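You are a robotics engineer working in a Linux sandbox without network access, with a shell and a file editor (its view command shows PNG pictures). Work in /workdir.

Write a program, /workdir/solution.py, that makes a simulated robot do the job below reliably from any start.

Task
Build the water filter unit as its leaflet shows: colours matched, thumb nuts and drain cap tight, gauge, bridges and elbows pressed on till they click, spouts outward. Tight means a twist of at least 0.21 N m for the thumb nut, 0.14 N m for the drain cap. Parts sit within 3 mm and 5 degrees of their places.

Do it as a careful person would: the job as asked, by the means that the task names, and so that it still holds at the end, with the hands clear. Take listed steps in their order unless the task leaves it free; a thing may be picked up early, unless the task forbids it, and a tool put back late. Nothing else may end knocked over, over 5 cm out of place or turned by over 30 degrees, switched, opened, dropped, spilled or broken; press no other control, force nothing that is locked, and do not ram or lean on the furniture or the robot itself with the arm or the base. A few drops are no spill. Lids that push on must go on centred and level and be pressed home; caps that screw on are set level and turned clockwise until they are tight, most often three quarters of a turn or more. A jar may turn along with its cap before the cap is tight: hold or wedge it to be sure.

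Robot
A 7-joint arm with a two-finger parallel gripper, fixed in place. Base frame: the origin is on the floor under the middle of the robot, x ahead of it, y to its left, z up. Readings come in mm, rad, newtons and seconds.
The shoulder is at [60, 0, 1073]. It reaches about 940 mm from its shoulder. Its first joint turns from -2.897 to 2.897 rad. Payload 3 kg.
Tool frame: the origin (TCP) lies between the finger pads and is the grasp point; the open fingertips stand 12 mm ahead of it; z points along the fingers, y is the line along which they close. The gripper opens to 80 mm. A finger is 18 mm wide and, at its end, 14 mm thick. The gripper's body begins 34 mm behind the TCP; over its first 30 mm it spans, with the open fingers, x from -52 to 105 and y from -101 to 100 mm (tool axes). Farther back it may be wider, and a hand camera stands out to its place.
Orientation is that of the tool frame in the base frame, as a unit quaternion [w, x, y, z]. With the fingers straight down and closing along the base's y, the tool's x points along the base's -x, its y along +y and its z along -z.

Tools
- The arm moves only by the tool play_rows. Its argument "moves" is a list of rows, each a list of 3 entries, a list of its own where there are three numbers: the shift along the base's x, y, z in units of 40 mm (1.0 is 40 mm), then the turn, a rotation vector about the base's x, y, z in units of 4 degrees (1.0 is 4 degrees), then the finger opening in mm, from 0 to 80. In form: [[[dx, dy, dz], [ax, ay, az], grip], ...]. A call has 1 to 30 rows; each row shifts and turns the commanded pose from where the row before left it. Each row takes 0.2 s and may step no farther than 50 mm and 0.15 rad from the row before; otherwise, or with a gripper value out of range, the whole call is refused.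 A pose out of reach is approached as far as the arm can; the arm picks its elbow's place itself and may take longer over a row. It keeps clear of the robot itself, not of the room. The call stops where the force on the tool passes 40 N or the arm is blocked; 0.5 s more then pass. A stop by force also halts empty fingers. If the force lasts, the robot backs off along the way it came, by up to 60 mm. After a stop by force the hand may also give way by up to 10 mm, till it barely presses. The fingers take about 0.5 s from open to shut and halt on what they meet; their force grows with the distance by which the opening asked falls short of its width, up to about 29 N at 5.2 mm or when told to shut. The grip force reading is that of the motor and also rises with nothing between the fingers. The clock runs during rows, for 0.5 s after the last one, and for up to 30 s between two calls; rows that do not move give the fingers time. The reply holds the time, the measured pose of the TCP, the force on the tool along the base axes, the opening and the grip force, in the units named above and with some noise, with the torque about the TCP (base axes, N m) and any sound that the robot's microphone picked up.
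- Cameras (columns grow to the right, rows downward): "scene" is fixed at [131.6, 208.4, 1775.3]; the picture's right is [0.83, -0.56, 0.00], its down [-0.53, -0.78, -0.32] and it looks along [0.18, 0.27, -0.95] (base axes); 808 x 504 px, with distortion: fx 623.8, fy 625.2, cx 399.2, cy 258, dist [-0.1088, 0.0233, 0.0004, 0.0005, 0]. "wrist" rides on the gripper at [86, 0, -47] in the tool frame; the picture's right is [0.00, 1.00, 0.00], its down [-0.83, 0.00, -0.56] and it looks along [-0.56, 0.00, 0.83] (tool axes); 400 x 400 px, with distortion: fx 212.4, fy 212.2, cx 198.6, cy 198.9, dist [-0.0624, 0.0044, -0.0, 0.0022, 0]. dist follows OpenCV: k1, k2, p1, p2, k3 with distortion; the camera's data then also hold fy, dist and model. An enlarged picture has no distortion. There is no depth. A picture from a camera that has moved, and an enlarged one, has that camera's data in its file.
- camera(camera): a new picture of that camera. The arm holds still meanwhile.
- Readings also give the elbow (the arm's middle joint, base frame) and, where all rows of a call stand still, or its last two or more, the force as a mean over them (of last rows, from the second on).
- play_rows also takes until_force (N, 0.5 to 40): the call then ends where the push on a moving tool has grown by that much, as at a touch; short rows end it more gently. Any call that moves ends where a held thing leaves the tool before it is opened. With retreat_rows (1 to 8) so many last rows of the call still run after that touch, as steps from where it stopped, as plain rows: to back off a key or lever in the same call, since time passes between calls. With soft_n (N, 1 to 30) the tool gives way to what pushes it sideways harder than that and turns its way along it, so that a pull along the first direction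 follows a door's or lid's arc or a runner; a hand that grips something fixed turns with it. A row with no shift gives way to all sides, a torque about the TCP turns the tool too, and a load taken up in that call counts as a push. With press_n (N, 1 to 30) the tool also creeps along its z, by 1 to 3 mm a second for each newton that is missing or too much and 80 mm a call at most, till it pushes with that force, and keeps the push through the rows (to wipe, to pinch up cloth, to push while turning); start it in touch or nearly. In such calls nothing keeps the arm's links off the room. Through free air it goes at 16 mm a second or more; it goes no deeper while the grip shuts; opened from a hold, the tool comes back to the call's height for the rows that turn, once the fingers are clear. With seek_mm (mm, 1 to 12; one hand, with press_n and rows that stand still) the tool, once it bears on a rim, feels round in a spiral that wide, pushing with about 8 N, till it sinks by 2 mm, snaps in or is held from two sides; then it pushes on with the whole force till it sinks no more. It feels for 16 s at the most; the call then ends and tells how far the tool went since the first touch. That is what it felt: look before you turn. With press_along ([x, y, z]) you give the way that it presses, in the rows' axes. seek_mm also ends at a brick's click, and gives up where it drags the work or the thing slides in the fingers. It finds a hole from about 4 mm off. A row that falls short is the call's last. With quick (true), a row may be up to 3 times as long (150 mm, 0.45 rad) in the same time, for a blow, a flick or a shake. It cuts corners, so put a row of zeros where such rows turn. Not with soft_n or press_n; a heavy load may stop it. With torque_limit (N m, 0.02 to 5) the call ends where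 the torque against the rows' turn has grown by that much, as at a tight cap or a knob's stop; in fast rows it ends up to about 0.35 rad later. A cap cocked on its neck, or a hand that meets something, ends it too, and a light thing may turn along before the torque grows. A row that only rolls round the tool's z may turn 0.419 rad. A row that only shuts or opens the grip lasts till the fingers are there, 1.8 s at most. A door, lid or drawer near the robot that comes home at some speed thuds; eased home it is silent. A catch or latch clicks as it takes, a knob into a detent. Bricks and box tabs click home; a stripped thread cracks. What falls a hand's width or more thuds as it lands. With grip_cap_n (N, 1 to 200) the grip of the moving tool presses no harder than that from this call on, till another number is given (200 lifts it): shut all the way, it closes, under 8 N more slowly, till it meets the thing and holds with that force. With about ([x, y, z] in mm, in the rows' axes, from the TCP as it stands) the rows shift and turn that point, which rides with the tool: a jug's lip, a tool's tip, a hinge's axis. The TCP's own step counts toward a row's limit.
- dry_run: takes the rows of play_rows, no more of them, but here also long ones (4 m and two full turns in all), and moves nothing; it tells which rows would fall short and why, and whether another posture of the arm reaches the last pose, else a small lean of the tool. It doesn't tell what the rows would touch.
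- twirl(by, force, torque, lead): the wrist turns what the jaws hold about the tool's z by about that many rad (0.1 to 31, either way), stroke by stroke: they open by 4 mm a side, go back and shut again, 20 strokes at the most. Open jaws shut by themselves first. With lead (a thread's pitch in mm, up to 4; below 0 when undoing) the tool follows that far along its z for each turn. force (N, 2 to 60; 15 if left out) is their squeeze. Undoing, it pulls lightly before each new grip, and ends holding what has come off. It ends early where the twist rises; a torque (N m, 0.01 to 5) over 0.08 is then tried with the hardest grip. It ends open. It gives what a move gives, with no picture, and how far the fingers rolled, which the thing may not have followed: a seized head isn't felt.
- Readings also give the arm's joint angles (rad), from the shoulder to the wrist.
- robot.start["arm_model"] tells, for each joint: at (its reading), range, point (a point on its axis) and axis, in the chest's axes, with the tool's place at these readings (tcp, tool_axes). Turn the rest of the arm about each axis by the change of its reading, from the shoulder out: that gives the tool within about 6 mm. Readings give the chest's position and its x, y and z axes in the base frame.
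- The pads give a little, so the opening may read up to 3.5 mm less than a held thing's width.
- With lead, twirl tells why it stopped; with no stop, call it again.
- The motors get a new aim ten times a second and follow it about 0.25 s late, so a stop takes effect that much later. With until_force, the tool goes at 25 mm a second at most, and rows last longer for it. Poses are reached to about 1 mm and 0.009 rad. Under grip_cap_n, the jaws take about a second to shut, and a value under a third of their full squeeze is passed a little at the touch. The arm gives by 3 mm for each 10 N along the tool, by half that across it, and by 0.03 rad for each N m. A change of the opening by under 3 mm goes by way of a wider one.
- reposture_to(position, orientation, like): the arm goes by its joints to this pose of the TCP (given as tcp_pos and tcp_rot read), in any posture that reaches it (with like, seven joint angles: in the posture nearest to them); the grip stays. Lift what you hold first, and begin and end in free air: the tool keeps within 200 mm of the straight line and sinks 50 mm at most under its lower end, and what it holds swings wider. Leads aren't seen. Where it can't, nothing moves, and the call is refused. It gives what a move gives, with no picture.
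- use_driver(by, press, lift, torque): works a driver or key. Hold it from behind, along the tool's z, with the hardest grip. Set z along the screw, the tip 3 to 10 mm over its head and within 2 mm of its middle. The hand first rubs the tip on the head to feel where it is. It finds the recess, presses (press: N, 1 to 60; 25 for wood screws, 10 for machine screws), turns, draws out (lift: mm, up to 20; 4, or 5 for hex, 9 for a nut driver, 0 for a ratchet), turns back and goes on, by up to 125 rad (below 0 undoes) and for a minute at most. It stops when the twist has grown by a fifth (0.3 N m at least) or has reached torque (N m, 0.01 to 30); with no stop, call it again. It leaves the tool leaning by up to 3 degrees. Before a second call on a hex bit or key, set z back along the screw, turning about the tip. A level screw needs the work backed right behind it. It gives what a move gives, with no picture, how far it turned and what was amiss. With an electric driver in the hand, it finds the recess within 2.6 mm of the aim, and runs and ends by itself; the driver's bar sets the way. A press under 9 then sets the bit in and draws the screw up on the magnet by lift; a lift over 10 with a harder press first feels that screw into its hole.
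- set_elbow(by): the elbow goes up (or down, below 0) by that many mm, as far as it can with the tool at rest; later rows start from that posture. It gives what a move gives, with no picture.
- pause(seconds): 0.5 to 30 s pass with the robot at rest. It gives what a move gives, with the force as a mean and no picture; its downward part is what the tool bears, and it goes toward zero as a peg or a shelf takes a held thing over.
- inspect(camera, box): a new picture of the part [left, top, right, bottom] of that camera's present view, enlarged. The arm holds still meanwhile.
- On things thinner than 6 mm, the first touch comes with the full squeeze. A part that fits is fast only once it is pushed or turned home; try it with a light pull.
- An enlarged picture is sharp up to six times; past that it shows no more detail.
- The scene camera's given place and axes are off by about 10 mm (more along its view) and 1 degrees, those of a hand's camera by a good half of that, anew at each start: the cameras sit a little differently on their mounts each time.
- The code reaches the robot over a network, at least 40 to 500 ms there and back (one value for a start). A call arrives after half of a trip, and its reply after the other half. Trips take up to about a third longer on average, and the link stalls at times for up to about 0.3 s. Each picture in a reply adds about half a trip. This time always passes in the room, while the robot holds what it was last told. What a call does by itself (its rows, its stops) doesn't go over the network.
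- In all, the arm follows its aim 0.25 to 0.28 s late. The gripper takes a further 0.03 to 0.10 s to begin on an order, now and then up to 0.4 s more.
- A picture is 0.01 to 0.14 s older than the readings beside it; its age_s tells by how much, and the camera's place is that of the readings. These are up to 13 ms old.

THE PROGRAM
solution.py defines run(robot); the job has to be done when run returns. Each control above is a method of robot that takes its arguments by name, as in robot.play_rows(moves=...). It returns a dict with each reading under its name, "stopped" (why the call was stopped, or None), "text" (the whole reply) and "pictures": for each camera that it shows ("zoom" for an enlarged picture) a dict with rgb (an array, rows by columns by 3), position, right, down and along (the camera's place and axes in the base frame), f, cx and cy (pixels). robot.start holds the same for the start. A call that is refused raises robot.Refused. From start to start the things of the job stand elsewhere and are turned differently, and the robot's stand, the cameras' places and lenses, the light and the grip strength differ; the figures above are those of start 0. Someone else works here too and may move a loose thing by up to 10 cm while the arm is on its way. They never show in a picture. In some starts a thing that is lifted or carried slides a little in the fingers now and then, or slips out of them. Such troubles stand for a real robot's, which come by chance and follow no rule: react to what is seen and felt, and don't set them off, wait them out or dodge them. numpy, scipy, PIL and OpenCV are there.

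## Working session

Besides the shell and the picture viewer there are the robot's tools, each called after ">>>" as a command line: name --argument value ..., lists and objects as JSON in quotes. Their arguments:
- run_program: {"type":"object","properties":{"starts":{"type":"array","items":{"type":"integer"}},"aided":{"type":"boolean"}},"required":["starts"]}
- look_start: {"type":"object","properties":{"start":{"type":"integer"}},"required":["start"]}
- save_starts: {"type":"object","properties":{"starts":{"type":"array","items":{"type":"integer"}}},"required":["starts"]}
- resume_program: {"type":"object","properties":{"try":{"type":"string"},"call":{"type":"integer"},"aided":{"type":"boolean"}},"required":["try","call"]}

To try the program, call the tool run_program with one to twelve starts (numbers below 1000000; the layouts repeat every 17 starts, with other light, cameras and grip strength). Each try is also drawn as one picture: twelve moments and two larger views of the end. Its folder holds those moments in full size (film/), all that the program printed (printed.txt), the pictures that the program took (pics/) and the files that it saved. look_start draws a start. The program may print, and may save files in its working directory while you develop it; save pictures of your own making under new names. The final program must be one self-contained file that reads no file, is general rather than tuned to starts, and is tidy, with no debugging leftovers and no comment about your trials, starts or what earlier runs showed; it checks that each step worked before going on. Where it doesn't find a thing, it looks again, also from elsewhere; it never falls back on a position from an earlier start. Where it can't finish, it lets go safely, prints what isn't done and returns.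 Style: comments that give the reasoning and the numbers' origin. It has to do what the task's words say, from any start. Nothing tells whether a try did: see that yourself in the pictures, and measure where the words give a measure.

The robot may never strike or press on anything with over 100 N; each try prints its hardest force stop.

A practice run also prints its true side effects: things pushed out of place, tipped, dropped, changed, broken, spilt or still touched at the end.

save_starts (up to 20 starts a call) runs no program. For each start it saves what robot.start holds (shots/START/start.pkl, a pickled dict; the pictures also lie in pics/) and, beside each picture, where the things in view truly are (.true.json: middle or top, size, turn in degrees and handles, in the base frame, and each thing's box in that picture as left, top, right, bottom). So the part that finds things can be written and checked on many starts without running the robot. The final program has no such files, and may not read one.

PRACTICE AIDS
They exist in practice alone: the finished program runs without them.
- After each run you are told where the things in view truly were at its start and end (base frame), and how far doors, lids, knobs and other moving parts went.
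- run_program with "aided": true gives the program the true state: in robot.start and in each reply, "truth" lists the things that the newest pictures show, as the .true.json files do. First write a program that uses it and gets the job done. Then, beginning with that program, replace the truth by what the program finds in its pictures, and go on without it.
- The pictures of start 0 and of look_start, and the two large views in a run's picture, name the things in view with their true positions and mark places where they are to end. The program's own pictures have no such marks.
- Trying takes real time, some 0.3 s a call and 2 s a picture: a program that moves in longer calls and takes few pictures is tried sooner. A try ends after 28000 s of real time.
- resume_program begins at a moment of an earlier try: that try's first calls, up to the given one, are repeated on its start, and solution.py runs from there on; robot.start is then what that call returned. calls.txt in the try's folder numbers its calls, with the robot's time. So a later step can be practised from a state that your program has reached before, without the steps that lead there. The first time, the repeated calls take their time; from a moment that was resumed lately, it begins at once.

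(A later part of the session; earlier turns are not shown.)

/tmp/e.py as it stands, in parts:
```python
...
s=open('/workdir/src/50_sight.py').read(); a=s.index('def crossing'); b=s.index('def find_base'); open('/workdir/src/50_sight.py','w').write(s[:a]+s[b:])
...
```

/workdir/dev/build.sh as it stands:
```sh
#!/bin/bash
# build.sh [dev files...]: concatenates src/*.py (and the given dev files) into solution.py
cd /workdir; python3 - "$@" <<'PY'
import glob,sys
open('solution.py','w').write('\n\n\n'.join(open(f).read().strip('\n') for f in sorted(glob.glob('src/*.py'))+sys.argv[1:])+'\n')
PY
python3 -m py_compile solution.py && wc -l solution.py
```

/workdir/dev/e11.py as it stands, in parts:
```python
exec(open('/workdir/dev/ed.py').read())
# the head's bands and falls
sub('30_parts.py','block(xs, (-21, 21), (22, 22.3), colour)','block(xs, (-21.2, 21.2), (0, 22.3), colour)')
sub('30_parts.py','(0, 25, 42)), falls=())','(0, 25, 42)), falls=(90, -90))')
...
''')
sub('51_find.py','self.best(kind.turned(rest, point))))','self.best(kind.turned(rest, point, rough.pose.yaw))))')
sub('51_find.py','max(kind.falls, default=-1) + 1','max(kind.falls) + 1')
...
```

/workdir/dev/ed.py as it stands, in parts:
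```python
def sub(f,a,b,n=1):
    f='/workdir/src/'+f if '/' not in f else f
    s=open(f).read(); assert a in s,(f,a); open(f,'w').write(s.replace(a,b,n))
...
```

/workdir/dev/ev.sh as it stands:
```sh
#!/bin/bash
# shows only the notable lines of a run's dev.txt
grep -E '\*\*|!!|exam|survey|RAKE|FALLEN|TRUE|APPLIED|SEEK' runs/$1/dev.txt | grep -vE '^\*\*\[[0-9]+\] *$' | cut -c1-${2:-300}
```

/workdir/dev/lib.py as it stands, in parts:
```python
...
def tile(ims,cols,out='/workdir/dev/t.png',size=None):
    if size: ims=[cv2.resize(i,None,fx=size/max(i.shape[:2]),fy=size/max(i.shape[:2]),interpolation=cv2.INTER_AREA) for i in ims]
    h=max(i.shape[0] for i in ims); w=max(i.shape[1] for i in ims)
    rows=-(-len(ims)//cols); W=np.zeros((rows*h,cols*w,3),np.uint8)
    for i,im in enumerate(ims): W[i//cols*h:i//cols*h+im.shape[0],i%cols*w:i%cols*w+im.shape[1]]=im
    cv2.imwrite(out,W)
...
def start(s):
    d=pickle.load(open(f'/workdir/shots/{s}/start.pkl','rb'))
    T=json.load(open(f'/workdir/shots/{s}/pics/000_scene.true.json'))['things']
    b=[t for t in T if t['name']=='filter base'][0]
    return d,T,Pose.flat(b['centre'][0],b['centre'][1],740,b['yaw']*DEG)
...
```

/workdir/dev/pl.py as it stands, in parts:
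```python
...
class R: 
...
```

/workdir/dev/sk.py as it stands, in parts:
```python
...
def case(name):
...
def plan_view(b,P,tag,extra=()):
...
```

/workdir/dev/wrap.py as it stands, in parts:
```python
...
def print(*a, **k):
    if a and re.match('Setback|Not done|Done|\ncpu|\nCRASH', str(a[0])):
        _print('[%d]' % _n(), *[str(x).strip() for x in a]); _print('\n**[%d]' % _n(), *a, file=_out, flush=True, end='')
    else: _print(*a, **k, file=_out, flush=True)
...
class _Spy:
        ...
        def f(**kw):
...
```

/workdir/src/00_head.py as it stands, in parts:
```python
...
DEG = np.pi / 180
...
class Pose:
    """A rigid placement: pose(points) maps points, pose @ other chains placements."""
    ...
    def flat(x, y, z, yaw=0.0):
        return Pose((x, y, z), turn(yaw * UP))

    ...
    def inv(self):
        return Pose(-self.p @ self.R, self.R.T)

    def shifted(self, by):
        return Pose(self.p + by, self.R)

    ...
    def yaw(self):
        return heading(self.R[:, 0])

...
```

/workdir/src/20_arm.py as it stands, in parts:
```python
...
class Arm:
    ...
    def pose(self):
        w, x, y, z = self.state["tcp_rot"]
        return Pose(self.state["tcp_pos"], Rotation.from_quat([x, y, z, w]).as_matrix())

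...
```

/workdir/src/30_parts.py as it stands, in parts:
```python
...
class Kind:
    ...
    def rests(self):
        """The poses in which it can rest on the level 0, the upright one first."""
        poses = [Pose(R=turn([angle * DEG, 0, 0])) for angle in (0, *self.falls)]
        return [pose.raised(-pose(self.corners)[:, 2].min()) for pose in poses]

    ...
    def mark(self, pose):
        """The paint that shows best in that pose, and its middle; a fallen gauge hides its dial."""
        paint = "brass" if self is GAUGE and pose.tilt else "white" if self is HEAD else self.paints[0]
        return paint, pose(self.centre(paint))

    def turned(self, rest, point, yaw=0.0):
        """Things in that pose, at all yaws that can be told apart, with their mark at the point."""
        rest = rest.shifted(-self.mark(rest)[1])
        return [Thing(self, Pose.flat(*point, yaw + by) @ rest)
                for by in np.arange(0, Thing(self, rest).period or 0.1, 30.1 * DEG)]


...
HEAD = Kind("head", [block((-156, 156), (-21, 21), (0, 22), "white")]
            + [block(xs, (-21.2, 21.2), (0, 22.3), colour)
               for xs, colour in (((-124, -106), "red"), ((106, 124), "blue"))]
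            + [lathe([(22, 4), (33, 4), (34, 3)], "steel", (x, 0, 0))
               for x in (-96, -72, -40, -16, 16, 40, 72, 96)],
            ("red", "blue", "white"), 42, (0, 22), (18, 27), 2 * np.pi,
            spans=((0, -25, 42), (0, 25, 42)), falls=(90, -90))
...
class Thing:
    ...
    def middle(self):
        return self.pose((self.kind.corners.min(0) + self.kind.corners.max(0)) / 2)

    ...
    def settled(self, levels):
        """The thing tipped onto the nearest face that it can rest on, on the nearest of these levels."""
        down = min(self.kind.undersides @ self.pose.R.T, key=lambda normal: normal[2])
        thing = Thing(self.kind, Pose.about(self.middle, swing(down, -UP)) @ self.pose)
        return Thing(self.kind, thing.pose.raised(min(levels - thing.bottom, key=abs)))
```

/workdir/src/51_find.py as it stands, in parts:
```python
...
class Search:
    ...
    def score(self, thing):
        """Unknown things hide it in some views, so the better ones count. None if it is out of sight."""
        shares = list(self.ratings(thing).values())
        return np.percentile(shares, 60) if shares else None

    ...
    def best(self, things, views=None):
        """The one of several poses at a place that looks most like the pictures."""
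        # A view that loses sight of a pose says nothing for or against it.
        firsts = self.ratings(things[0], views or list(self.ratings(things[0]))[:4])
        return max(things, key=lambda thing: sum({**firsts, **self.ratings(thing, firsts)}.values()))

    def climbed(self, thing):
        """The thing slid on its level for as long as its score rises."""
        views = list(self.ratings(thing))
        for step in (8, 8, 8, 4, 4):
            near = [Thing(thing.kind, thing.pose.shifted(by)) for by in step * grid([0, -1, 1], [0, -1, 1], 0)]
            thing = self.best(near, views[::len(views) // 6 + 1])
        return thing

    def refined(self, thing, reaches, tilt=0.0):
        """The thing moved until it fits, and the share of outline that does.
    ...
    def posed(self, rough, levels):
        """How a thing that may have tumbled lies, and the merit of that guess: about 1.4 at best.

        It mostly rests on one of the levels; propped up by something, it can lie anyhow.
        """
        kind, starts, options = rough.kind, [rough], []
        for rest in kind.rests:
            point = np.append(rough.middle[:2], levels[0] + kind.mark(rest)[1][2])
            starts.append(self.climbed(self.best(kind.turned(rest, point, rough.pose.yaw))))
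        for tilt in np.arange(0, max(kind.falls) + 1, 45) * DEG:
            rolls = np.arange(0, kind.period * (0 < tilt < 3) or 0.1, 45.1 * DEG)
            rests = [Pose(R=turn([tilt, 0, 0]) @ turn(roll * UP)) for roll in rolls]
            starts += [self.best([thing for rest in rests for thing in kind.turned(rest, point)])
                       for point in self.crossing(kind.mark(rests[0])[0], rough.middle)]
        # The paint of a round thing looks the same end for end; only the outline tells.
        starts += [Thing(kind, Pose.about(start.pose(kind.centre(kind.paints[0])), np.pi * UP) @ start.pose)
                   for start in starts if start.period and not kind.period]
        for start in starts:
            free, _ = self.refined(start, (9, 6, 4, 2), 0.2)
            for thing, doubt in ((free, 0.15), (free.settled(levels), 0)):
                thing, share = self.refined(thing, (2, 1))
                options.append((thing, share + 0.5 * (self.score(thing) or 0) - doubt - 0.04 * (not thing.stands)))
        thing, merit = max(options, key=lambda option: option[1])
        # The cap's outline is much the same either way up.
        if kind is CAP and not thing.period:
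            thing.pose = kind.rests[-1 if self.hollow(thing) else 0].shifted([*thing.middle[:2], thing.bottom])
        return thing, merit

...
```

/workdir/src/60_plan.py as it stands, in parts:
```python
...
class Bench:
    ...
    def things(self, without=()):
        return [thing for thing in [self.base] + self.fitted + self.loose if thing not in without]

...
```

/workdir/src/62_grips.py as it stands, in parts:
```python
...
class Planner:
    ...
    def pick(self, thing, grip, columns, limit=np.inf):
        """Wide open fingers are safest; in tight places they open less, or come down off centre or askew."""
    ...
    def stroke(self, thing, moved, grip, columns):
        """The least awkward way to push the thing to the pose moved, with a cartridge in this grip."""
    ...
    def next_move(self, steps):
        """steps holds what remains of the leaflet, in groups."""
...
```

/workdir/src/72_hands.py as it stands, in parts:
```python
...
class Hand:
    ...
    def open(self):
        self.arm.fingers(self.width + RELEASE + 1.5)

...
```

```bash
cd /workdir; cat dev/q7.py; echo ------; cat dev/ex1.py; echo ------; cat dev/ex0.py; echo -----; cat dev/sk.py; echo ------; cat dev/rt.py; echo -----; cat dev/rs.py; echo ----; cat dev/lib.py; cat dev/ed.py
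```

```text
src=open('/workdir/dev/ex1.py').read()
src=src.replace("    thing,merit=S.posed(rough,levels)\n","""    thing,merit=S.posed(rough,levels); print('levels',levels-B.p[2])
    for rest in kind.rests:
        point=np.append(rough.middle[:2],levels[0]+kind.mark(rest)[1][2]); G=kind.turned(rest,point,rough.pose.yaw); a=S.best(G); c2=S.climbed(a); f,sh=S.refined(c2,(9,6,4,2),.2); g,sh2=S.refined(c2,(9,6,4,2))
        print('   ',G.index(a),*['%s t%.0f y%.0f s%.2f |'%(Bi(x.middle).round(),x.pose.tilt/DEG,(Bi@x.pose).yaw/DEG,S.score(x) or -9) for x in (G[0],a,c2,f,g)],sh,sh2)
""")
exec(src)
------
# offline test of Search.posed on the collected cases
exec(open('/workdir/dev/lib.py').read())
import time
C=pickle.load(open(sys.argv[1],'rb')); ims=[]
for c in C:
    tag='%s %d %s'%(c['run'][4:],c['n'],c['name'])
    if len(sys.argv)>2 and not re.search(sys.argv[2],tag+' real'*int(c['real'])): continue
    cal=c['cal']; views=[]; kind=KN[c['name']]; B=Pose(*cal['base']); Bi=B.inv()
    for p,st,T in c['pics']:
        p=unpack(p); p['position']=p['position']-cal['offset']; v=View(p,cal['fix']); v.tool=tp(st); v.hiders=placed(finger_solids(st['width']),v.tool,hide=True); v.balance(cal['gain']); views.append(v)
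    if not views or not c['mark']: continue
    m=c['mark']; known=[Thing(KN[t[0]],Pose(t[1],t[2])) for t in [m['base']]+m['loose']+m['fitted']]
    known=[t for t in known if not(t.kind is kind and np.linalg.norm((t.middle-c['mid'])[:2])<60 and c['real'])]
    rest=min(kind.rests,key=lambda r:abs(r.tilt/DEG-c['t'])); R=Thing(kind,rest)
    S=Search(views,known,c["mid"][2]-R.middle[2],kind.paints)
    rough=S.best([Thing(kind,t.pose.shifted(c['mid']-t.middle)) for t in kind.turned(rest,c['mid'])])
    if kind is HEAD: rough=S.find(kind,kind.rests,lambda p:True)[0][1]; print(Bi(rough.middle),rough.pose.tilt)
    cols=np.vstack([columns_of(t.kind,t.pose) for t in known])
    t0=time.time(); levels=np.append(B.p[2],[col[6] for col in cols if gaps(np.array([[[*rough.middle[:2],0,0]]]),col[None])<15])
    thing,merit=S.posed(rough,levels)
    T=c['pics'][-1][2]; t=min(T,key=lambda t:np.linalg.norm(t['centre']-thing.middle)+99*(c['name'].split()[-1] not in t['name']))
    print(tag,'REAL' if c['real'] else '    ',Bi(thing.middle).round(),'t%.0f'%(thing.pose.tilt/DEG),'m%.2f'%merit,'sc%.2f'%(S.score(thing) or 0),*([(t['centre']-thing.middle).round(1),'t',t['tilt']] if c['real'] else []),'%.0fs'%(time.time()-t0),flush=True)
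    ims+=[draw(v,thing.solids,kind.paints,1,tag+' %.2f'%merit) for v in views]
if len(ims)<40: tile(ims,6,size=250)
------
# collects the examined() cases of the aided runs: views, known things, truth
exec(open('/workdir/dev/lib.py').read())
import os
cases=[]
for run in sorted(os.listdir('/workdir/runs')):
    f=f'/workdir/runs/{run}/dev.txt'
    if run<'031' or not os.path.exists(f) or not os.path.exists(f'/workdir/runs/{run}/log.pkl'): continue
    ex=re.findall(r'#(\d+) exam ([a-z ]+)\(([-\d,]+)\) t(\d+) ->(.*)',open(f).read())
    if not ex: continue
    L=getlog(run); B=Pose(*L['survey']['base']); cal=L['survey']; seen=set()
    for n,name,mid,t,rest in ex:
        n=int(n); mid=B(np.array(mid.split(','),float)); pics=[]; st=None
        i=n
        while i>0 and 'examine' in ' '.join(L['calls'][i][3]) and len(pics)<3 or (i==n) or (len(pics)<3 and 'look_down_on' in ' '.join(L['calls'][i][3]) and i>n-14):
            c=L['calls'][i]
            if c[2].get('pictures') and 'examine' in ' '.join(c[3]):
                st=next(L['calls'][j][2] for j in range(i,0,-1) if 'tcp_pos' in L['calls'][j][2])
                pics.append((list(c[2]['pictures'].values())[0],{k:st[k] for k in('tcp_pos','tcp_rot','width')},c[2].get('truth')))
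            i-=1
        key=(name,tuple((mid/25).round()))
        m=re.search(r'TRUE\(([-\d.,]+)\)',rest); real=bool(m) and np.linalg.norm(np.array(m[1].split(','),float)[:2])<25
        if key in seen and not real: continue
        seen.add(key)
        mark=[m for m in L['marks'] if m['call']<=n]
        cases.append(dict(run=run,n=n,name=name,mid=mid,t=int(t),pics=pics[::-1],cal=cal,mark=mark[-1] if mark else None,real=real,old=rest))
pickle.dump(cases,open('/workdir/dev/cases.pkl','wb'))
for c in cases:
    if c['real']: print(c['run'],c['n'],c['name'],len(c['pics']),c['old'])
print(len(cases))
print(cases[0]['pics'][0][2][:2])
-----
# stuck cases: loads them as (name, bench, planner, steps)
exec(open('/workdir/dev/pl.py').read().split("if __name__")[0])
exec(open('/workdir/dev/rt.py').read().split('\n',1)[1])
def case(name):
    if name.startswith('stuck'):
        b,P=world(int(re.findall(r'\d+',name)[0])); loose,fitted,left=pickle.load(open(f'/workdir/dev/{name}.pkl','rb'))
        T=lambda t:Thing(KN[t[0]],Pose(t[1],t[2])); b.loose,b.fitted=[T(t) for t in loose],[T(t) for t in fitted]
        steps=[]
        for g in leaflet(list(CARTRIDGES)):
            g=[s for s in g if not any(t.kind is s.kind and np.linalg.norm(t.pose.p-b.base.pose(s.seat.p))<5 for t in b.fitted)]
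            if g: steps.append(g)
        return b,P,steps
    run,_,k=name.partition(':'); D,b,P,steps=restore(run,int(k or -1)); return b,P,steps
def plan_view(b,P,tag,extra=()):
    Bi=b.base.pose.inv(); k=.55; px=lambda p:np.int32((Bi(p)[...,:2]*[1,-1]+[460,380])*k)
    tops=b.furniture.tops; im=np.full((int(700*k),int(900*k),3),235,np.uint8); F=b.furniture.frame
    for i,j in zip(*np.nonzero(tops)):
        x,y=Relief.EDGES[[i,j]]; cv2.fillConvexPoly(im,px(F(np.array([[x,y,0],[x+12,y,0],[x+12,y+12,0],[x,y+12,0]]))),(int(200-tops[i,j]*.6),)*3)
    cv2.polylines(im,[px(np.insert(b.area[:,0],2,b.level,1))],True,(200,150,150))
    C=dict(red=(0,0,220),orange=(0,130,255),brass=(40,150,200),yellow=(0,210,230),green=(0,160,0),teal=(150,150,0),blue=(220,60,0),black=(0,0,0),white=(255,255,255))
    for s in sorted([s for t in b.things() for s in t.solids],key=lambda s:s.points[:,2].max()): cv2.fillConvexPoly(im,cv2.convexHull(px(s.points)),C.get(s.colour,(120,120,120) if s.colour!='post' else (255,0,255)))
    for r in (300,600,700,800): cv2.circle(im,tuple(map(int,px(P.pilot.chain.shoulder))),int(r*k),(180,180,120))
    for a,c in extra: cv2.arrowedLine(im,tuple(map(int,px(a))),tuple(map(int,px(c))),(255,0,255),2)
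    cv2.putText(im,tag,(3,14),0,.5,(0,0,0),1); return im
CASES=['stuck5_0','stuck7_0','stuck12_0','stuck13_0','stuck15_0','030_start6','030_start13','031_start22']
if __name__=='__main__':
    ims=[]
    for name in CASES:
        b,P,steps=case(name); Bi=b.base.pose.inv()
        print(name,[(t.kind.name,Bi(t.middle).round(),round(P.taking(t).cost,1),P.righting(t).cost) for t in b.loose if not t.stands],flush=True); ims.append(plan_view(b,P,name))
    tile(ims,3)
------
exec(open('/workdir/dev/lib.py').read())
class R:
    def __init__(s,st): s.start=st
def restore(run,k=-1):
    D=pickle.load(open(f'/workdir/runs/{run}/marks.pkl','rb'))[k]
    L=getlog(run); st={}
    for c in L['calls'][:D['call']+1]:
        if 'tcp_pos' in c[2]: st=c[2]
    arm=Arm(R({**D['start'],**st})); b=Bench(arm.chain.shoulder)
    T=lambda t: Thing(KN[t[0]],Pose(t[1],t[2]))
    b.base,b.loose,b.fitted,b.area=T(D['base']),[T(t) for t in D['loose']],[T(t) for t in D['fitted']],D['area']
    b.furniture=Relief(Pose(*D['furniture'][:2]),D['furniture'][2])
    steps=[[Step(KN[k],Pose(p,R_),m,KN[h]) for k,p,R_,m,h in g] for g in D['steps']]
    P=Planner(Pilot(arm,b))
    return D,b,P,steps
-----
# rs.py run: makes that run's checkpoints the ones to resume from, and lists their call numbers
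import pickle,glob,sys,shutil
d=glob.glob('/workdir/runs/%s*'%sys.argv[1])[0]; shutil.copy(d+'/marks.pkl','/workdir/dev/resume.pkl')
L=pickle.load(open(d+'/log.pkl','rb')); pickle.dump({k:L[k] for k in ('before','first')},open('/workdir/dev/resume_before.pkl','wb')); n=len(L['calls'])-1; total=int(open(d+'/calls.txt').read().strip().split('\n')[-1].split()[0])
print(d,'offset',total-n,[(D['call'],D['call']+total-n) for D in pickle.load(open(d+'/marks.pkl','rb'))])
----
import glob, pickle, re, json, sys
from scipy.ndimage import gaussian_filter1d
for f in sorted(glob.glob('/workdir/src/*.py')): exec(compile(open(f).read(),f,'exec'))
np.set_printoptions(precision=2,suppress=True,linewidth=170)
def draw(view,solids,paints=None,k=1,tag=''):
    im=cv2.resize(view.rgb[...,::-1],None,fx=k,fy=k,interpolation=cv2.INTER_CUBIC)
    paints=paints or list({s.colour for s in solids if s.colour})
    try:
        P,N,C=outline(view,solids,paints)
        for u in view.project(P): cv2.circle(im,tuple(int(round(((a+.5)*k-.5)*16)) for a in u),14,(255,0,255),-1,cv2.LINE_AA,4)
    except ValueError: pass
    cv2.putText(im,tag,(3,12),0,.45,(0,255,255),1)
    return im
def tile(ims,cols,out='/workdir/dev/t.png',size=None):
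    if size: ims=[cv2.resize(i,None,fx=size/max(i.shape[:2]),fy=size/max(i.shape[:2]),interpolation=cv2.INTER_AREA) for i in ims]
    h=max(i.shape[0] for i in ims); w=max(i.shape[1] for i in ims)
    rows=-(-len(ims)//cols); W=np.zeros((rows*h,cols*w,3),np.uint8)
    for i,im in enumerate(ims): W[i//cols*h:i//cols*h+im.shape[0],i%cols*w:i%cols*w+im.shape[1]]=im
    cv2.imwrite(out,W)
def load(run,pat,fix=None):
    out=[]
    for e in pickle.load(open(glob.glob(f'/workdir/runs/{run}*/log.pkl')[0],'rb')):
        if re.search(pat,e['tag']):
            v=View(e['pic'],fix); v.tag=e['tag']; v.state=e.get('state'); out.append(v)
    return out
def shape_fit(views,make,x0,reaches=(2,1.2,.8,.5),paints=None,prior=3.0,label=''):
    """make(x)->placed solids; gradient edges where the paint isn't a known one."""
    x0=np.array(x0,float); x=x0.copy()
    for reach in reaches:
        S=make(x); M=[]
        for v in views:
            try: P,N,C=outline(v,S,paints or list({s.colour for s in S if s.colour}))
            except ValueError: continue
            if len(P)<5: continue
            uv=v.project(P); sc=v.px_per_mm(P.mean(0)); R=int(max(2,reach*sc))
            own=np.argmin([np.abs((P@s.faces[:,:3].T+s.faces[:,3]).max(1))+np.array([abs(cv2.pointPolygonTest(h,tuple(map(float,u)),True)) for u in uv]) for s in S for h in [cv2.convexHull(v.project(s.points).astype(np.float32))]],axis=0)
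            st=np.arange(-R-3,R+4); rgb=v.sample(uv[:,None]+N[:,None]*st[:,None])
            g=np.linalg.norm(gaussian_filter1d(rgb,.8,axis=1,order=1),axis=2)
            k=np.argmax(g[:,3:-3]*(1-.4*abs(st[3:-3])/R),1)+3; r=np.arange(len(k))
            a,b,c=g[r,k-1],g[r,k],g[r,k+1]; o=st[k]+np.clip(.5*(c-a)/np.maximum(2*b-a-c,1e-6),-.7,.7); f=b>2.5
            kn=np.isin(C,list(HUES))
            if kn.any(): o[kn],f[kn]=find_edges(v,uv[kn],N[kn],C[kn],R)
            M.append((v,own[f],(uv+N*o[:,None])[f],sc))
        def res(x):
            S=make(x); out=[]
            for v,own,E,sc in M:
                H=[cv2.convexHull(v.project(s.points).astype(np.float32)) for s in S]
                out+=[cv2.pointPolygonTest(H[i],(float(e[0]),float(e[1])),True)/sc for i,e in zip(own,E)]
            return np.array(out)
        for it in range(3):
            r=res(x); J=np.column_stack([(res(x+d)-r)/.05 for d in np.eye(len(x))*.05])
            w=1/(1+(r/(reach*.4))**2)**2/.15**2*.2
            H=J.T*w@J+np.eye(len(x))/prior**2
            x=x-np.linalg.solve(H,J.T@(w*r)+(x-x0)/prior**2)
    print(label,x,'\n     sd',np.sqrt(np.diag(np.linalg.inv(H))),'med',np.median(abs(r)).round(3),len(r))
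    return x
def start(s):
    d=pickle.load(open(f'/workdir/shots/{s}/start.pkl','rb'))
    T=json.load(open(f'/workdir/shots/{s}/pics/000_scene.true.json'))['things']
    b=[t for t in T if t['name']=='filter base'][0]
    return d,T,Pose.flat(b['centre'][0],b['centre'][1],740,b['yaw']*DEG)
def scene_fix(v,T):
    P=np.array([t['centre'] for t in T if t['size'][2]<31 and 'box' in t]); U=np.array([[(t['box'][0]+t['box'][2])/2-.5,(t['box'][1]+t['box'][3])/2-.5] for t in T if t['size'][2]<31 and 'box' in t])
    r=least_squares(lambda x:np.append((v.project(P,v.given.nudged(x))-U).ravel(),x/[10,10,15,.02,.02,.02]*.5),np.zeros(6),loss='soft_l1')
    return r.x
def tp(st):
    w,x,y,z=st['tcp_rot']; return Pose(st['tcp_pos'],Rotation.from_quat([x,y,z,w]).as_matrix())
def getlog(run):
    return pickle.load(open(sorted(glob.glob(f'/workdir/runs/{run}/log.pkl'))[-1],'rb'))
def unpack(p): return {**p,'rgb':cv2.imdecode(p['rgb'],1)}
def shots(L,pat='.',cal=None):
    """Views of the calls whose stack matches pat; cal = dict(fix, offset, gain)."""
    out=[]; st=None
    for i,(name,kw,r,where) in enumerate(L['calls']):
        if 'tcp_pos' in r: st=r
        if r.get('pictures') and re.search(pat,' '.join(where)):
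            for cam,p in r['pictures'].items():
                p=unpack(p); hand=kw.get('camera',cam)=='wrist'
                if cal and hand: p['position']=p['position']-cal['offset']
                v=View(p,cal['fix'] if cal and hand else None); v.tool=tp(st); v.state=st; v.i=i; v.tag='%d %s'%(i,' '.join(where[1:3])); v.age=p.get('age_s'); v.truth=r.get('truth')
                if hand: v.hiders=placed(finger_solids(st['width']),v.tool,hide=True)
                v.balance(cal['gain'] if cal and hand else None); out.append(v)
    return out
KN={k.name:k for k in KINDS+[BASE]}
def runof(s): return '01%d_start%d'%(7 if s<6 else 8,s)
def things_of(run,L=None):
    import os
    f=f'/workdir/runs/{run}/known.pkl'
    return [Thing(KN[n],Pose(p,R)) for n,p,R in (pickle.load(open(f,'rb')) if os.path.exists(f) else (L or getlog(run))['things'])]
def sub(f,a,b,n=1):
    f='/workdir/src/'+f if '/' not in f else f
    s=open(f).read(); assert a in s,(f,a); open(f,'w').write(s.replace(a,b,n))
def between(f,a,b,new):
    f='/workdir/src/'+f if '/' not in f else f
    s=open(f).read(); i=s.index(a); j=s.index(b,i) if b else len(s); open(f,'w').write(s[:i]+new+s[j:])
```

```bash
cd /workdir; export OMP_NUM_THREADS=1; time python3 dev/q7.py dev/cases31.pkl '(757|797) head' 2>&1 | tail -70
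```

```text
[ -69.29 -170.05   43.  ] 0.0
levels [0.]
    8 [ -69. -170.   17.] t0 y-2 s-0.06 | [ -69. -170.   17.] t0 y-121 s0.01 | [ -67. -167.   17.] t0 y-121 s0.01 | [ -70. -164.   20.] t19 y-118 s0.01 | [ -71. -162.   17.] t0 y-119 s0.01 | 0.1118421052631579 0.10828625235404897
    8 [ -69. -176.   21.] t90 y-2 s-0.10 | [ -74. -167.   21.] t90 y-121 s0.01 | [ -66. -170.   21.] t90 y-121 s0.02 | [ -63. -173.   25.] t90 y-120 s0.03 | [ -63. -173.   21.] t90 y-120 s0.02 | 0.1092436974789916 0.11243611584327087
    7 [ -69. -164.   21.] t90 y-2 s-0.05 | [ -66. -175.   21.] t90 y-151 s0.01 | [ -50. -152.   21.] t90 y-151 s0.02 | [ -52. -151.   18.] t89 y-151 s0.02 | [ -51. -152.   21.] t90 y-150 s0.02 | 0.11791730474732007 0.10220125786163523
start18 757 head REAL [ -69. -167.   34.] t24 m0.43 sc0.39 [  4.8   4.3 -12.7] t 90 7s
[ -68.76 -152.85   47.2 ] 1.5707963267948966
levels [0.]
    0 [ -69. -153.   17.] t0 y-1 s0.27 | [ -69. -153.   17.] t0 y-1 s0.27 | [ -69. -147.   17.] t0 y-1 s0.31 | [ -69. -139.   18.] t33 y-2 s0.29 | [ -69. -138.   17.] t0 y-2 s0.13 | 0.22510373443983403 0.16924564796905223
    0 [ -69. -159.   21.] t90 y-1 s0.53 | [ -69. -159.   21.] t90 y-1 s0.53 | [ -69. -159.   21.] t90 y-1 s0.53 | [ -69. -157.   19.] t100 y-2 s0.58 | [ -68. -160.   21.] t90 y-2 s0.55 | 0.7561837455830389 0.6106060606060606
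    0 [ -69. -147.   21.] t90 y-1 s0.53 | [ -69. -147.   21.] t90 y-1 s0.53 | [ -71. -150.   21.] t90 y-1 s0.51 | [ -69. -146.   21.] t81 y-2 s0.58 | [ -69. -149.   21.] t90 y-2 s0.55 | 0.7921225382932167 0.649164677804296
start18 797 head REAL [ -69. -146.   24.] t79 m0.94 sc0.83 [-10.3 -10.   -2.9] t 90 7s
real	0m24.536s
user	0m24.393s
sys	0m0.164s
```

View /workdir/dev/t.png

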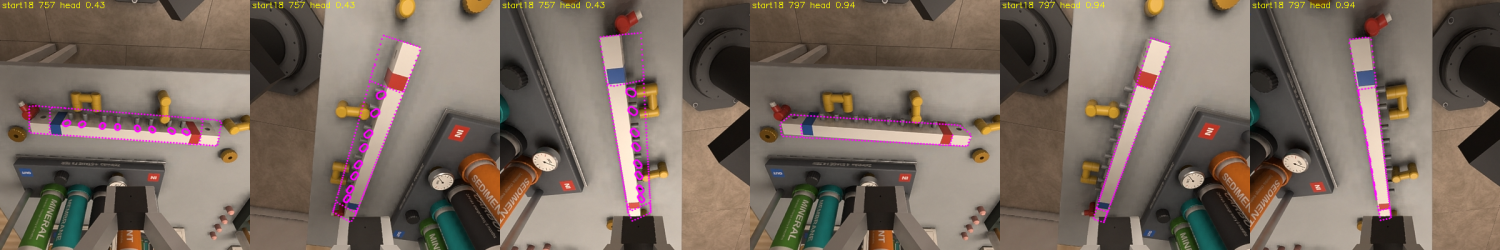

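```bash
cd /workdir; dev/ev.sh 031_start18 260 | tail -50
```

```text
#518 seal ring(-216,39) c0.2 L10 s0.0 pin(-0.4,1.2)0.85 !![535 play_r] heard: thud !![536 repost] stopped: the held thing left the tool; the commanded pose is now the measured one the held thing left the tool; the commanded pose is now the measured one
**[536] Setback: stopped on the way base(0.3,0.1)0.92
  #565 exam seal ring(-219,37,4) t0 -> (-219,37,4) t0 m1.36 sc0.99 new0.99 YES TRUE(-0.2,-0.1,0.4) t0
#565 survey 3 ['seal ring'] -> []
#598 seal ring(-205,-206) c0.2 L10 s0.0 pin(-0.7,0.3)0.93 hold(0.3,1.8,0.0)0.91 TRUE(0.3,0.1,-2.5) t0 aim(-0.5,0.0)0.77 end(0.6,1.6,2.6) ver(0.1,0.5,0.6)0.91
#673 head(-74,-113) c1.5 L0 s0.0 pin(1.5,-0.4)0.86 !![689 play_r] stopped in row 6: the held thing left the tool; the commanded pose is now the measured one
**[689] Setback: stopped on the way up base(-0.3,-0.0)0.92
  #717 exam bridge(-3,-200,15) t180 -> (1,-196,9) t90 m1.30 sc0.96 new0.96 YES TRUE(-90.1,93.2,6.9) t0
#717 survey 3 ['head'] -> ['head']
  #757 exam head(-70,-169,43) t0 -> (-69,-167,34) t24 m0.47 sc0.44 new0.44 no TRUE(4.6,4.2,-12.7) t90
#757 survey 8 ['head'] -> ['head']
  #797 exam head(-68,-169,43) t0 -> (-70,-167,34) t24 m0.50 sc0.50 new0.50 no TRUE(4.6,3.9,-12.5) t90
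#797 survey 8 ['head'] -> ['head']
#797 bridge FALLEN(1,-181)>(-41,-195) c2.1 L10 s-0.4 pin(0.1,0.4)0.88 hold-skip
**[822] Setback: something was in the way
#823 bridge FALLEN(0,-181)>(0,-181) c0.9 L10 s0.0 hold(0.1,-0.6,0.5)0.76 base(0.2,-0.1)0.92
  #863 exam bridge(1,-196,9) t90 -> (-3,-194,9) t90 m1.22 sc0.96 new0.96 YES TRUE(-88.3,88.8,6.9) t0
#863 survey 3 ['head', 'bridge'] -> ['head']
#863 bridge FALLEN(-5,-179)>(-300,71) c2.1 L10 s-0.4 pin(0.3,0.3)0.89 hold-skip
  #915 exam bridge(-306,71,15) t0 -> (-305,71,15) t0 m1.42 sc0.96 new0.96 YES TRUE(-150.9,-191.7,0.4) t0
#915 survey 3 ['head', 'bridge'] -> ['head']
  #951 exam head(-70,-168,43) t0 -> (-70,-166,34) t24 m0.49 sc0.49 new0.49 no TRUE(4.9,4.4,-12.8) t90
#951 survey 8 ['head'] -> ['head']
**[951] Setback: no way to go on base(-0.0,-0.0)0.92
  #997 exam head(-71,-165,43) t0 -> (-70,-166,34) t23 m0.50 sc0.49 new0.49 no TRUE(4.9,4.2,-12.7) t90
#997 survey 8 ['head'] -> ['head']
**[997] Setback: no way to go on base(-0.1,0.0)0.92
  #1043 exam head(-70,-166,43) t0 -> (-69,-166,34) t24 m0.48 sc0.44 new0.44 no TRUE(5.0,4.5,-13.1) t90
#1043 survey 8 ['head'] -> ['head']
**[1043] Setback: no way to go on
**[1045] Not done: head, thumb nut, thumb nut, bridge, bridge, bridge, red elbow, blue elbow
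```

```bash
cd /workdir; export OMP_NUM_THREADS=1; cat > dev/e12.py <<'EOF'
exec(open('/workdir/dev/ed.py').read())
sub('30_parts.py','''("red", "blue", "white"), 42,''','''("red", "blue", "white", "steel"), 42,''')
sub('51_find.py','''            starts.append(self.climbed(self.best(kind.turned(rest, point, rough.pose.yaw))))
''','''            things = kind.turned(rest, point, rough.pose.yaw)
            # The head's two bands have already told its yaw.
            starts.append(self.climbed(things[0] if kind is HEAD else self.best(things)))
''')
EOF
python3 dev/e12.py
cat > dev/q7.py <<'EOF'
src=open('/workdir/dev/ex1.py').read()
src=src.replace("    thing,merit=S.posed(rough,levels)\n","""    thing,merit=S.posed(rough,levels); print('levels',levels-B.p[2])
    for rest in kind.rests:
        point=np.append(rough.middle[:2],levels[0]+kind.mark(rest)[1][2]); G=kind.turned(rest,point,rough.pose.yaw); a=G[0]; c2=S.climbed(a); f,sh=S.refined(c2,(9,6,4,2),.2); g,sh2=S.refined(c2,(9,6,4,2)); f2,sh3=S.refined(f,(2,1)); g2,sh4=S.refined(f.settled(levels),(2,1))
        print('   ',*['%s t%.0f y%.0f s%.2f |'%(Bi(x.middle).round(),x.pose.tilt/DEG,(Bi@x.pose).yaw/DEG,S.score(x) or -9) for x in (G[0],c2,f2,g2)],np.round([sh,sh2,sh3,sh4],2))
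""")
exec(src)
EOF
time python3 dev/q7.py dev/cases31.pkl '(757|797|951) head' 2>&1 | tail -70
```

```text
[ -69.29 -170.05   43.  ] 0.0
levels [0.]
    [ -69. -170.   17.] t0 y-2 s-0.06 | [ -70. -147.   17.] t0 y-2 s0.30 | [ -68. -139.   13.] t19 y-2 s0.46 | [ -68. -138.   17.] t0 y-2 s0.13 | [0.22 0.17 0.23 0.17]
    [ -69. -176.   21.] t90 y-2 s-0.10 | [ -70. -159.   21.] t90 y-2 s0.53 | [ -69. -158.   21.] t101 y-2 s0.58 | [ -69. -161.   21.] t90 y-2 s0.56 | [0.7  0.66 0.71 0.65]
    [ -69. -164.   21.] t90 y-2 s-0.05 | [ -67. -150.   21.] t90 y-2 s0.54 | [ -69. -146.   21.] t81 y-2 s0.57 | [ -69. -149.   21.] t90 y-2 s0.56 | [0.5  0.46 0.52 0.44]
start18 757 head REAL [ -69. -161.   21.] t90 m0.89 sc0.56 [-0.4  0.1  0.2] t 90 7s
[ -68.82 -153.05   47.2 ] 1.5707963267948966
levels [0.]
    [ -69. -153.   17.] t0 y-1 s0.28 | [ -69. -147.   17.] t0 y-1 s0.31 | [ -69. -139.   13.] t19 y-1 s0.47 | [ -69. -137.   17.] t0 y-2 s0.12 | [0.24 0.17 0.25 0.17]
    [ -69. -159.   21.] t90 y-1 s0.53 | [ -69. -159.   21.] t90 y-1 s0.53 | [ -69. -158.   21.] t100 y-2 s0.84 | [ -69. -160.   21.] t90 y-2 s0.55 | [0.69 0.64 0.69 0.62]
    [ -69. -147.   21.] t90 y-1 s0.53 | [ -69. -147.   21.] t90 y-1 s0.53 | [ -69. -146.   20.] t80 y-2 s0.58 | [ -69. -149.   21.] t90 y-2 s0.56 | [0.53 0.44 0.53 0.43]
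start18 797 head REAL [ -69. -158.   21.] t100 m0.92 sc0.84 [-2.1 -1.9  0.1] t 90 7s
[ -69.25 -168.95   43.  ] 0.0
levels [0.]
    [ -69. -169.   17.] t0 y-1 s-0.06 | [ -70. -146.   17.] t0 y-1 s0.29 | [ -69. -138.   12.] t19 y-1 s0.28 | [ -69. -136.   17.] t0 y-1 s0.12 | [0.25 0.17 0.25 0.17]
    [ -69. -175.   21.] t90 y-1 s-0.10 | [ -70. -158.   21.] t90 y-1 s0.53 | [ -69. -157.   21.] t101 y-1 s0.58 | [ -69. -159.   21.] t90 y-1 s0.55 | [0.7  0.6  0.72 0.61]
    [ -69. -163.   21.] t90 y-1 s-0.06 | [ -70. -146.   21.] t90 y-1 s0.52 | [ -69. -144.   21.] t79 y-1 s0.57 | [ -69. -148.   21.] t90 y-1 s0.55 | [0.55 0.45 0.54 0.44]
start18 951 head REAL [ -69. -159.   21.] t90 m0.84 sc0.55 [-0.2  0.1  0.2] t 90 7s
real	0m32.863s
user	0m32.744s
sys	0m0.164s
```

```bash
cd /workdir; export OMP_NUM_THREADS=1; cat dev/pl.py; cat dev/pd.py; python3 dev/rs.py 031_start18
```

```text
exec(open('/workdir/dev/lib.py').read())
import time
class R: 
    def __init__(s,st): s.start=st
def world(s):
    D=pickle.load(open(f'/workdir/dev/lay{s}.pkl','rb'))
    arm=Arm(R(D['start'])); b=Bench(arm.chain.shoulder); K=[Thing(KN[n],Pose(p,Rm)) for n,p,Rm in D['things']]
    b.base=K[0]; b.loose=K[1:]; b.furniture=furniture_relief(np.load(f'/workdir/dev/pts{s}.npy'),K[0].pose,b.columns())
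    b.area=cv2.convexHull(np.float32([t.pose.p for t in K]+list(K[0].pose(grid([-160,160],200,0))))[:,:2].copy())
    return b,Planner(Pilot(arm,b))
if __name__=='__main__':
  for s in map(int,sys.argv[1:]):
    b,P=world(s); out=[]; t=time.time(); steps=leaflet(list(CARTRIDGES)); Bi=b.base.pose.inv()
    for n in range(45):
        if not steps: break
        m=P.next_move(steps)
        if not m:
            m.step=steps[0][0]; m.thing=next(t for t in b.loose if t.kind is m.step.kind)
        th=m.thing; at='%s(%d,%d)'%(th.kind.name.split()[-1][:4],*Bi(th.pose.p)[:2])
        if not m: out.append('**STUCK '+at)
        elif m.cost>1.1 or not m.step: out.append(at+('' if m.step else '>(%d,%d)'%tuple(Bi(m.goal.p)[:2]))+' %.1f+%.1f'%(m.pick.cost,m.place.cost)+(' L%d'%(180-m.pick.tool.tilt/DEG+.5) if m.pick.tool.tilt<3.1 else '')+(' s%.1f'%m.pick.q[2] if m.pick.q[2] else '')+(' SW' if m.pick.off.p[1] else ''))
        if m.stroke:
            k=m.stroke; out.append('RAKE %s(%d,%d)>(%d,%d) c%.1f L%d slant%d'%(k.thing.kind.name,*Bi(k.thing.pose.p)[:2],*Bi(k.moved.p)[:2],k.cost,180.5-k.start.tool.tilt/DEG,.5+(k.start.tool@k.grip.pose.inv()).tilt/DEG)); k.thing.pose=k.moved
        b.loose.remove(th)
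        if m.step:
            steps[0].remove(m.step); b.fitted.append(Thing(th.kind,b.base.pose@m.step.seat)); steps=[g for g in steps if g]
        else: b.loose.append(Thing(th.kind,m.goal))
    print(s,'%.0fs'%(time.time()-t),*out,sep='; ',flush=True)
# offline planner with random drops
exec(open('/workdir/dev/pl.py').read().split("if __name__")[0])
seed=int(sys.argv[1])
for s in map(int,sys.argv[2:]):
    b,P=world(s); out=[]; t=time.time(); steps=leaflet(list(CARTRIDGES)); Bi=b.base.pose.inv(); rng=np.random.default_rng(s+100*seed); drops=0
    for n in range(70):
        if not steps: break
        m=P.next_move(steps)
        if not m:
            out.append('**STUCK '+str([(t.kind.name,Bi(t.middle).round(),round(t.pose.tilt/DEG),round(P.taking(t).cost,1)) for t in b.loose if t.kind in [x.kind for x in steps[0]]]))
            pickle.dump(([(t.kind.name,t.pose.p,t.pose.R) for t in b.loose],[(t.kind.name,t.pose.p,t.pose.R) for t in b.fitted],[[x.kind.name for x in g] for g in steps]),open(f'/workdir/dev/stuck{s}_{seed}.pkl','wb')); break
        th=m.thing; at='%s(%d,%d)'%(th.kind.name.split()[-1][:4],*Bi(th.middle)[:2])
        if m.stroke: m.stroke.thing.pose=m.stroke.moved
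        b.loose.remove(th)
        if th.stands and th.kind.falls and rng.random()<.2 and drops<3:
            rest=th.kind.rests[1+(rng.random()<.25)*(len(th.kind.rests)-2)]
            for _ in range(500):
                new=Thing(th.kind,Pose.flat(0,0,0,rng.uniform(0,6.28))@rest); new.pose=new.pose.shifted(th.pose.p+[*rng.normal(0,30,2),0]-new.middle*[1,1,0])
                if P.pilot.room(np.insert(np.vstack([new.corners,new.middle]),3,0,1)[None],b.columns(),9)[0]>1 and b.inset(new.middle)>-15: break
            else: new=th
            b.loose.append(new); drops+=1; P.checked.clear(); out.append('DROP %s(%d,%d)t%.0f'%(at[:4],*Bi(new.middle)[:2],new.pose.tilt/DEG)); continue
        if m.step:
            steps[0].remove(m.step); b.fitted.append(Thing(th.kind,b.base.pose@m.step.seat)); steps=[g for g in steps if g]; out.append('.')
        else:
            new=Thing(th.kind,m.goal)
            if not th.stands:
                new=new.settled(np.array([b.level])) if new.pose.tilt>60*DEG else Thing(th.kind,Pose.flat(*new.middle[:2],b.level,new.pose.yaw))
                out.append('%s c%.1f t%.0f'%(at,m.cost,new.pose.tilt/DEG))
            else: out.append('a')
            b.loose.append(new)
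    print(s,'%.0fs'%(time.time()-t),*out,flush=True)
/workdir/runs/031_start18 offset 0 [(105, 105), (134, 134), (162, 162), (196, 196), (337, 337), (374, 374), (410, 410), (444, 444), (485, 485), (518, 518), (565, 565), (598, 598), (634, 634), (673, 673), (797, 797), (863, 863), (915, 915), (959, 959), (1005, 1005)]
```

```bash
cd /workdir; export OMP_NUM_THREADS=1; cat > dev/q8.py <<'EOF'
exec(open('/workdir/dev/sk.py').read().split("if __name__")[0])
def play(name,b,P,steps,n=8):
    Bi=b.base.pose.inv(); out=[]; t=time.time(); ims=[plan_view(b,P,name)]
    for _ in range(n):
        if all(t.stands for t in b.loose): out.append('OK'); break
        m=P.next_move(steps)
        if not m: out.append('**STUCK'); break
        th=m.thing; at='%s(%d,%d)'%(th.kind.name.split()[-1][:4],*Bi(th.middle)[:2])
        if not m.grip:
            th.pose=m.stroke.moved; out.append('TOPPLE c%.1f tool %s yaw %.0f'%(m.cost,Bi(m.stroke.start.tool.p).round(),(Bi@m.stroke.start.tool).yaw/DEG)); continue
        if m.stroke: m.stroke.thing.pose=m.stroke.moved; out.append('RAKE')
        b.loose.remove(th)
        if m.step:
            steps[0].remove(m.step); b.fitted.append(Thing(th.kind,b.base.pose@m.step.seat)); steps=[g for g in steps if g]; out.append('.')
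        else:
            new=Thing(th.kind,m.goal)
            if not th.stands:
                new=new.settled(np.array([b.level])) if new.pose.tilt>60*DEG else Thing(th.kind,Pose.flat(*new.middle[:2],b.level,new.pose.yaw))
            out.append('%s>(%d,%d) c%.1f t%.0f%s%s'%(at,*Bi(new.middle)[:2],m.cost,new.pose.tilt/DEG,' ROLL'*bool(abs(m.pick.tool.R[2,1])>.1),' SKEW'*bool(m.pick.off.R[0,0]<.999)))
            b.loose.append(new)
    print(name,'%.0fs'%(time.time()-t),*out,sep='; ',flush=True); return ims+[plan_view(b,P,name)]
if __name__=='__main__':
  ims=[]
  for name in sys.argv[1:]:
    if name=='head':
        b,P,steps=case('031_start18'); t=Thing(HEAD,b.base.pose@Pose.flat(0,0,0,-1.5*DEG)@HEAD.rests[1]); t.pose=t.pose.shifted(b.base.pose([-69,-160,21])-t.middle); b.loose.append(t)
    else: b,P,steps=case(name)
    ims+=play(name,b,P,steps)
  tile(ims,4,'/workdir/dev/t%d.png'%(len(sys.argv)>2))
EOF
(python3 dev/q8.py head > dev/a.txt 2>&1; python3 dev/q8.py stuck5_0 stuck7_0 stuck12_0 >> dev/a.txt 2>&1) & python3 dev/q8.py stuck13_0 stuck15_0 030_start6 030_start13 > dev/b.txt 2>&1; wait; cat dev/a.txt dev/b.txt
```

```text
Traceback (most recent call last):
  File "/workdir/dev/q8.py", line 1, in <module>
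    exec(open('/workdir/dev/sk.py').read().split("if __name__")[0])
    ~~~~^^^^^^^^^^^^^^^^^^^^^^^^^^^^^^^^^^^^^^^^^^^^^^^^^^^^^^^^^^^
  File "<string>", line 2
    exec(open('/workdir/dev/pl.py').read().split("
                                                 ^
SyntaxError: unterminated string literal (detected at line 2)
Traceback (most recent call last):
  File "/workdir/dev/q8.py", line 1, in <module>
    exec(open('/workdir/dev/sk.py').read().split("if __name__")[0])
    ~~~~^^^^^^^^^^^^^^^^^^^^^^^^^^^^^^^^^^^^^^^^^^^^^^^^^^^^^^^^^^^
  File "<string>", line 2
    exec(open('/workdir/dev/pl.py').read().split("
                                                 ^
SyntaxError: unterminated string literal (detected at line 2)
Traceback (most recent call last):
  File "/workdir/dev/q8.py", line 1, in <module>
    exec(open('/workdir/dev/sk.py').read().split("if __name__")[0])
    ~~~~^^^^^^^^^^^^^^^^^^^^^^^^^^^^^^^^^^^^^^^^^^^^^^^^^^^^^^^^^^^
  File "<string>", line 2
    exec(open('/workdir/dev/pl.py').read().split("
                                                 ^
SyntaxError: unterminated string literal (detected at line 2)
```

```bash
cd /workdir; export OMP_NUM_THREADS=1; sed -i '1s/.*/exec(open("\/workdir\/dev\/sk.py").read().split("\\nif __name__")[0])/' dev/q8.py
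(python3 dev/q8.py head > dev/a.txt 2>&1; python3 dev/q8.py stuck5_0 stuck7_0 stuck12_0 >> dev/a.txt 2>&1) & python3 dev/q8.py stuck13_0 stuck15_0 030_start6 030_start13 > dev/b.txt 2>&1; wait; cat dev/a.txt dev/b.txt
```

```text
head; 0s; TOPPLE c0.4 tool [ -69. -179.   46.] yaw -91; OK
stuck5_0; 7s; cart(-92,123)>(-285,90) c3.7 t90 SKEW; cart(-285,90)>(255,-134) c0.2 t0; OK
stuck7_0; 33s; cart(-199,138)>(225,120) c3.7 t0 ROLL SKEW; cart(225,120)>(-240,135) c0.3 t0; cart(-240,135)>(-270,45) c0.3 t0; cart(-270,45)>(240,-45) c0.3 t0; RAKE; cart(240,-45)>(240,-45) c0.0 t0; cart(272,221)>(-270,45) c1.7 t0 SKEW; OK
stuck12_0; 1s; **STUCK
stuck13_0; 9s; cart(142,137)>(-330,-105) c2.2 t90 ROLL SKEW; cart(-330,-105)>(-330,-105) c0.1 t0; OK
stuck15_0; 1s; **STUCK
030_start6; 15s; cart(113,111)>(119,-195) c3.0 t90 ROLL; cart(119,-195)>(239,180) c1.2 t0; OK
030_start13; 10s; cart(166,122)>(-330,-105) c1.7 t90 ROLL; cart(-330,-105)>(-330,-105) c0.1 t0; OK
```

```bash
cd /workdir; export OMP_NUM_THREADS=1; dev/build.sh dev/wrap.py; python3 dev/rs.py 031_start18; (nohup python3 dev/pl.py 0 1 2 3 4 5 6 7 8 9 10 11 12 13 14 15 16 > dev/pl_out.txt 2>&1 &)
```

```text
2771 solution.py
/workdir/runs/031_start18 offset 0 [(105, 105), (134, 134), (162, 162), (196, 196), (337, 337), (374, 374), (410, 410), (444, 444), (485, 485), (518, 518), (565, 565), (598, 598), (634, 634), (673, 673), (797, 797), (863, 863), (915, 915), (959, 959), (1005, 1005)]
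```

>>> resume_program --try "031_start18" --call 959 --aided true

```text
start 18: the program ran to its end; ended at 2947 s after 865 calls; force stops 0; side effects: none; picture: runs/032_start18/film.png
truly, at the start (base frame, mm): filter base middle [487.0, 340.0, 841.0], turned -46.0 degrees; sediment cartridge middle [654.0, 361.0, 814.0], turned 166.0 degrees; carbon cartridge middle [419.0, 713.0, 814.0], turned -45.0 degrees; membrane cartridge middle [583.0, 425.0, 814.0], turned -174.0 degrees; mineral cartridge middle [307.0, 593.0, 814.0], turned 147.0 degrees; seal ring middle [195.0, 346.0, 744.0], turned 145.0 degrees; seal ring middle [447.0, 541.0, 744.0], turned 146.0 degrees; seal ring middle [365.0, 525.0, 744.0], turned -149.0 degrees; seal ring middle [304.0, 466.0, 744.0], turned -107.0 degrees; filter head middle [355.0, 316.0, 757.0], turned -44.0 degrees; pressure gauge middle [627.0, 175.0, 754.0], turned -151.0 degrees; drain cap middle [467.0, 98.0, 749.0], turned 155.0 degrees; thumb nut middle [723.0, 321.0, 748.0], turned -99.0 degrees; thumb nut middle [814.0, 337.0, 748.0], turned 77.0 degrees; bridge pipe middle [176.0, 418.0, 755.0], turned 151.0 degrees; bridge pipe middle [256.0, 301.0, 755.0], turned 56.0 degrees
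truly, at the end (base frame, mm): filter base middle [487.0, 340.0, 841.0], turned -46.0 degrees; sediment cartridge middle [447.0, 418.0, 840.0], turned -35.0 degrees; carbon cartridge middle [486.0, 377.0, 840.0], turned -137.0 degrees; membrane cartridge middle [524.0, 337.0, 840.0], turned 174.0 degrees; mineral cartridge middle [563.0, 297.0, 840.0], turned -73.0 degrees; filter head middle [504.0, 357.0, 921.0], turned -47.0 degrees; pressure gauge middle [423.0, 360.0, 780.0], turned -32.0 degrees; drain cap middle [503.0, 276.0, 775.0], turned -158.0 degrees; thumb nut middle [407.0, 460.0, 934.0], turned 20.0 degrees; thumb nut middle [602.0, 254.0, 934.0], turned -11.0 degrees; bridge pipe middle [543.0, 317.0, 942.0], turned 133.0 degrees; bridge pipe middle [466.0, 398.0, 942.0], turned 133.0 degrees; bridge pipe middle [504.0, 357.0, 942.0], turned -47.0 degrees; inlet elbow middle [357.0, 463.0, 755.0], turned -52.0 degrees; outlet elbow middle [575.0, 282.0, 942.0], turned -46.0 degrees; long peg middle [256.0, 763.0, 808.0], turned -45.0 degrees
[48] Setback: no way to go on
[148] Setback: the head has been moved
[298] Setback: stopped on the way
[741] Setback: stopped on the way
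[797] Setback: no way to go on
[829] Setback: no way to go on
[863] Setback: no way to go on
[865] Not done: red elbow
[865] cpu 210 s, rss 335, calls 866, pictures 171
```

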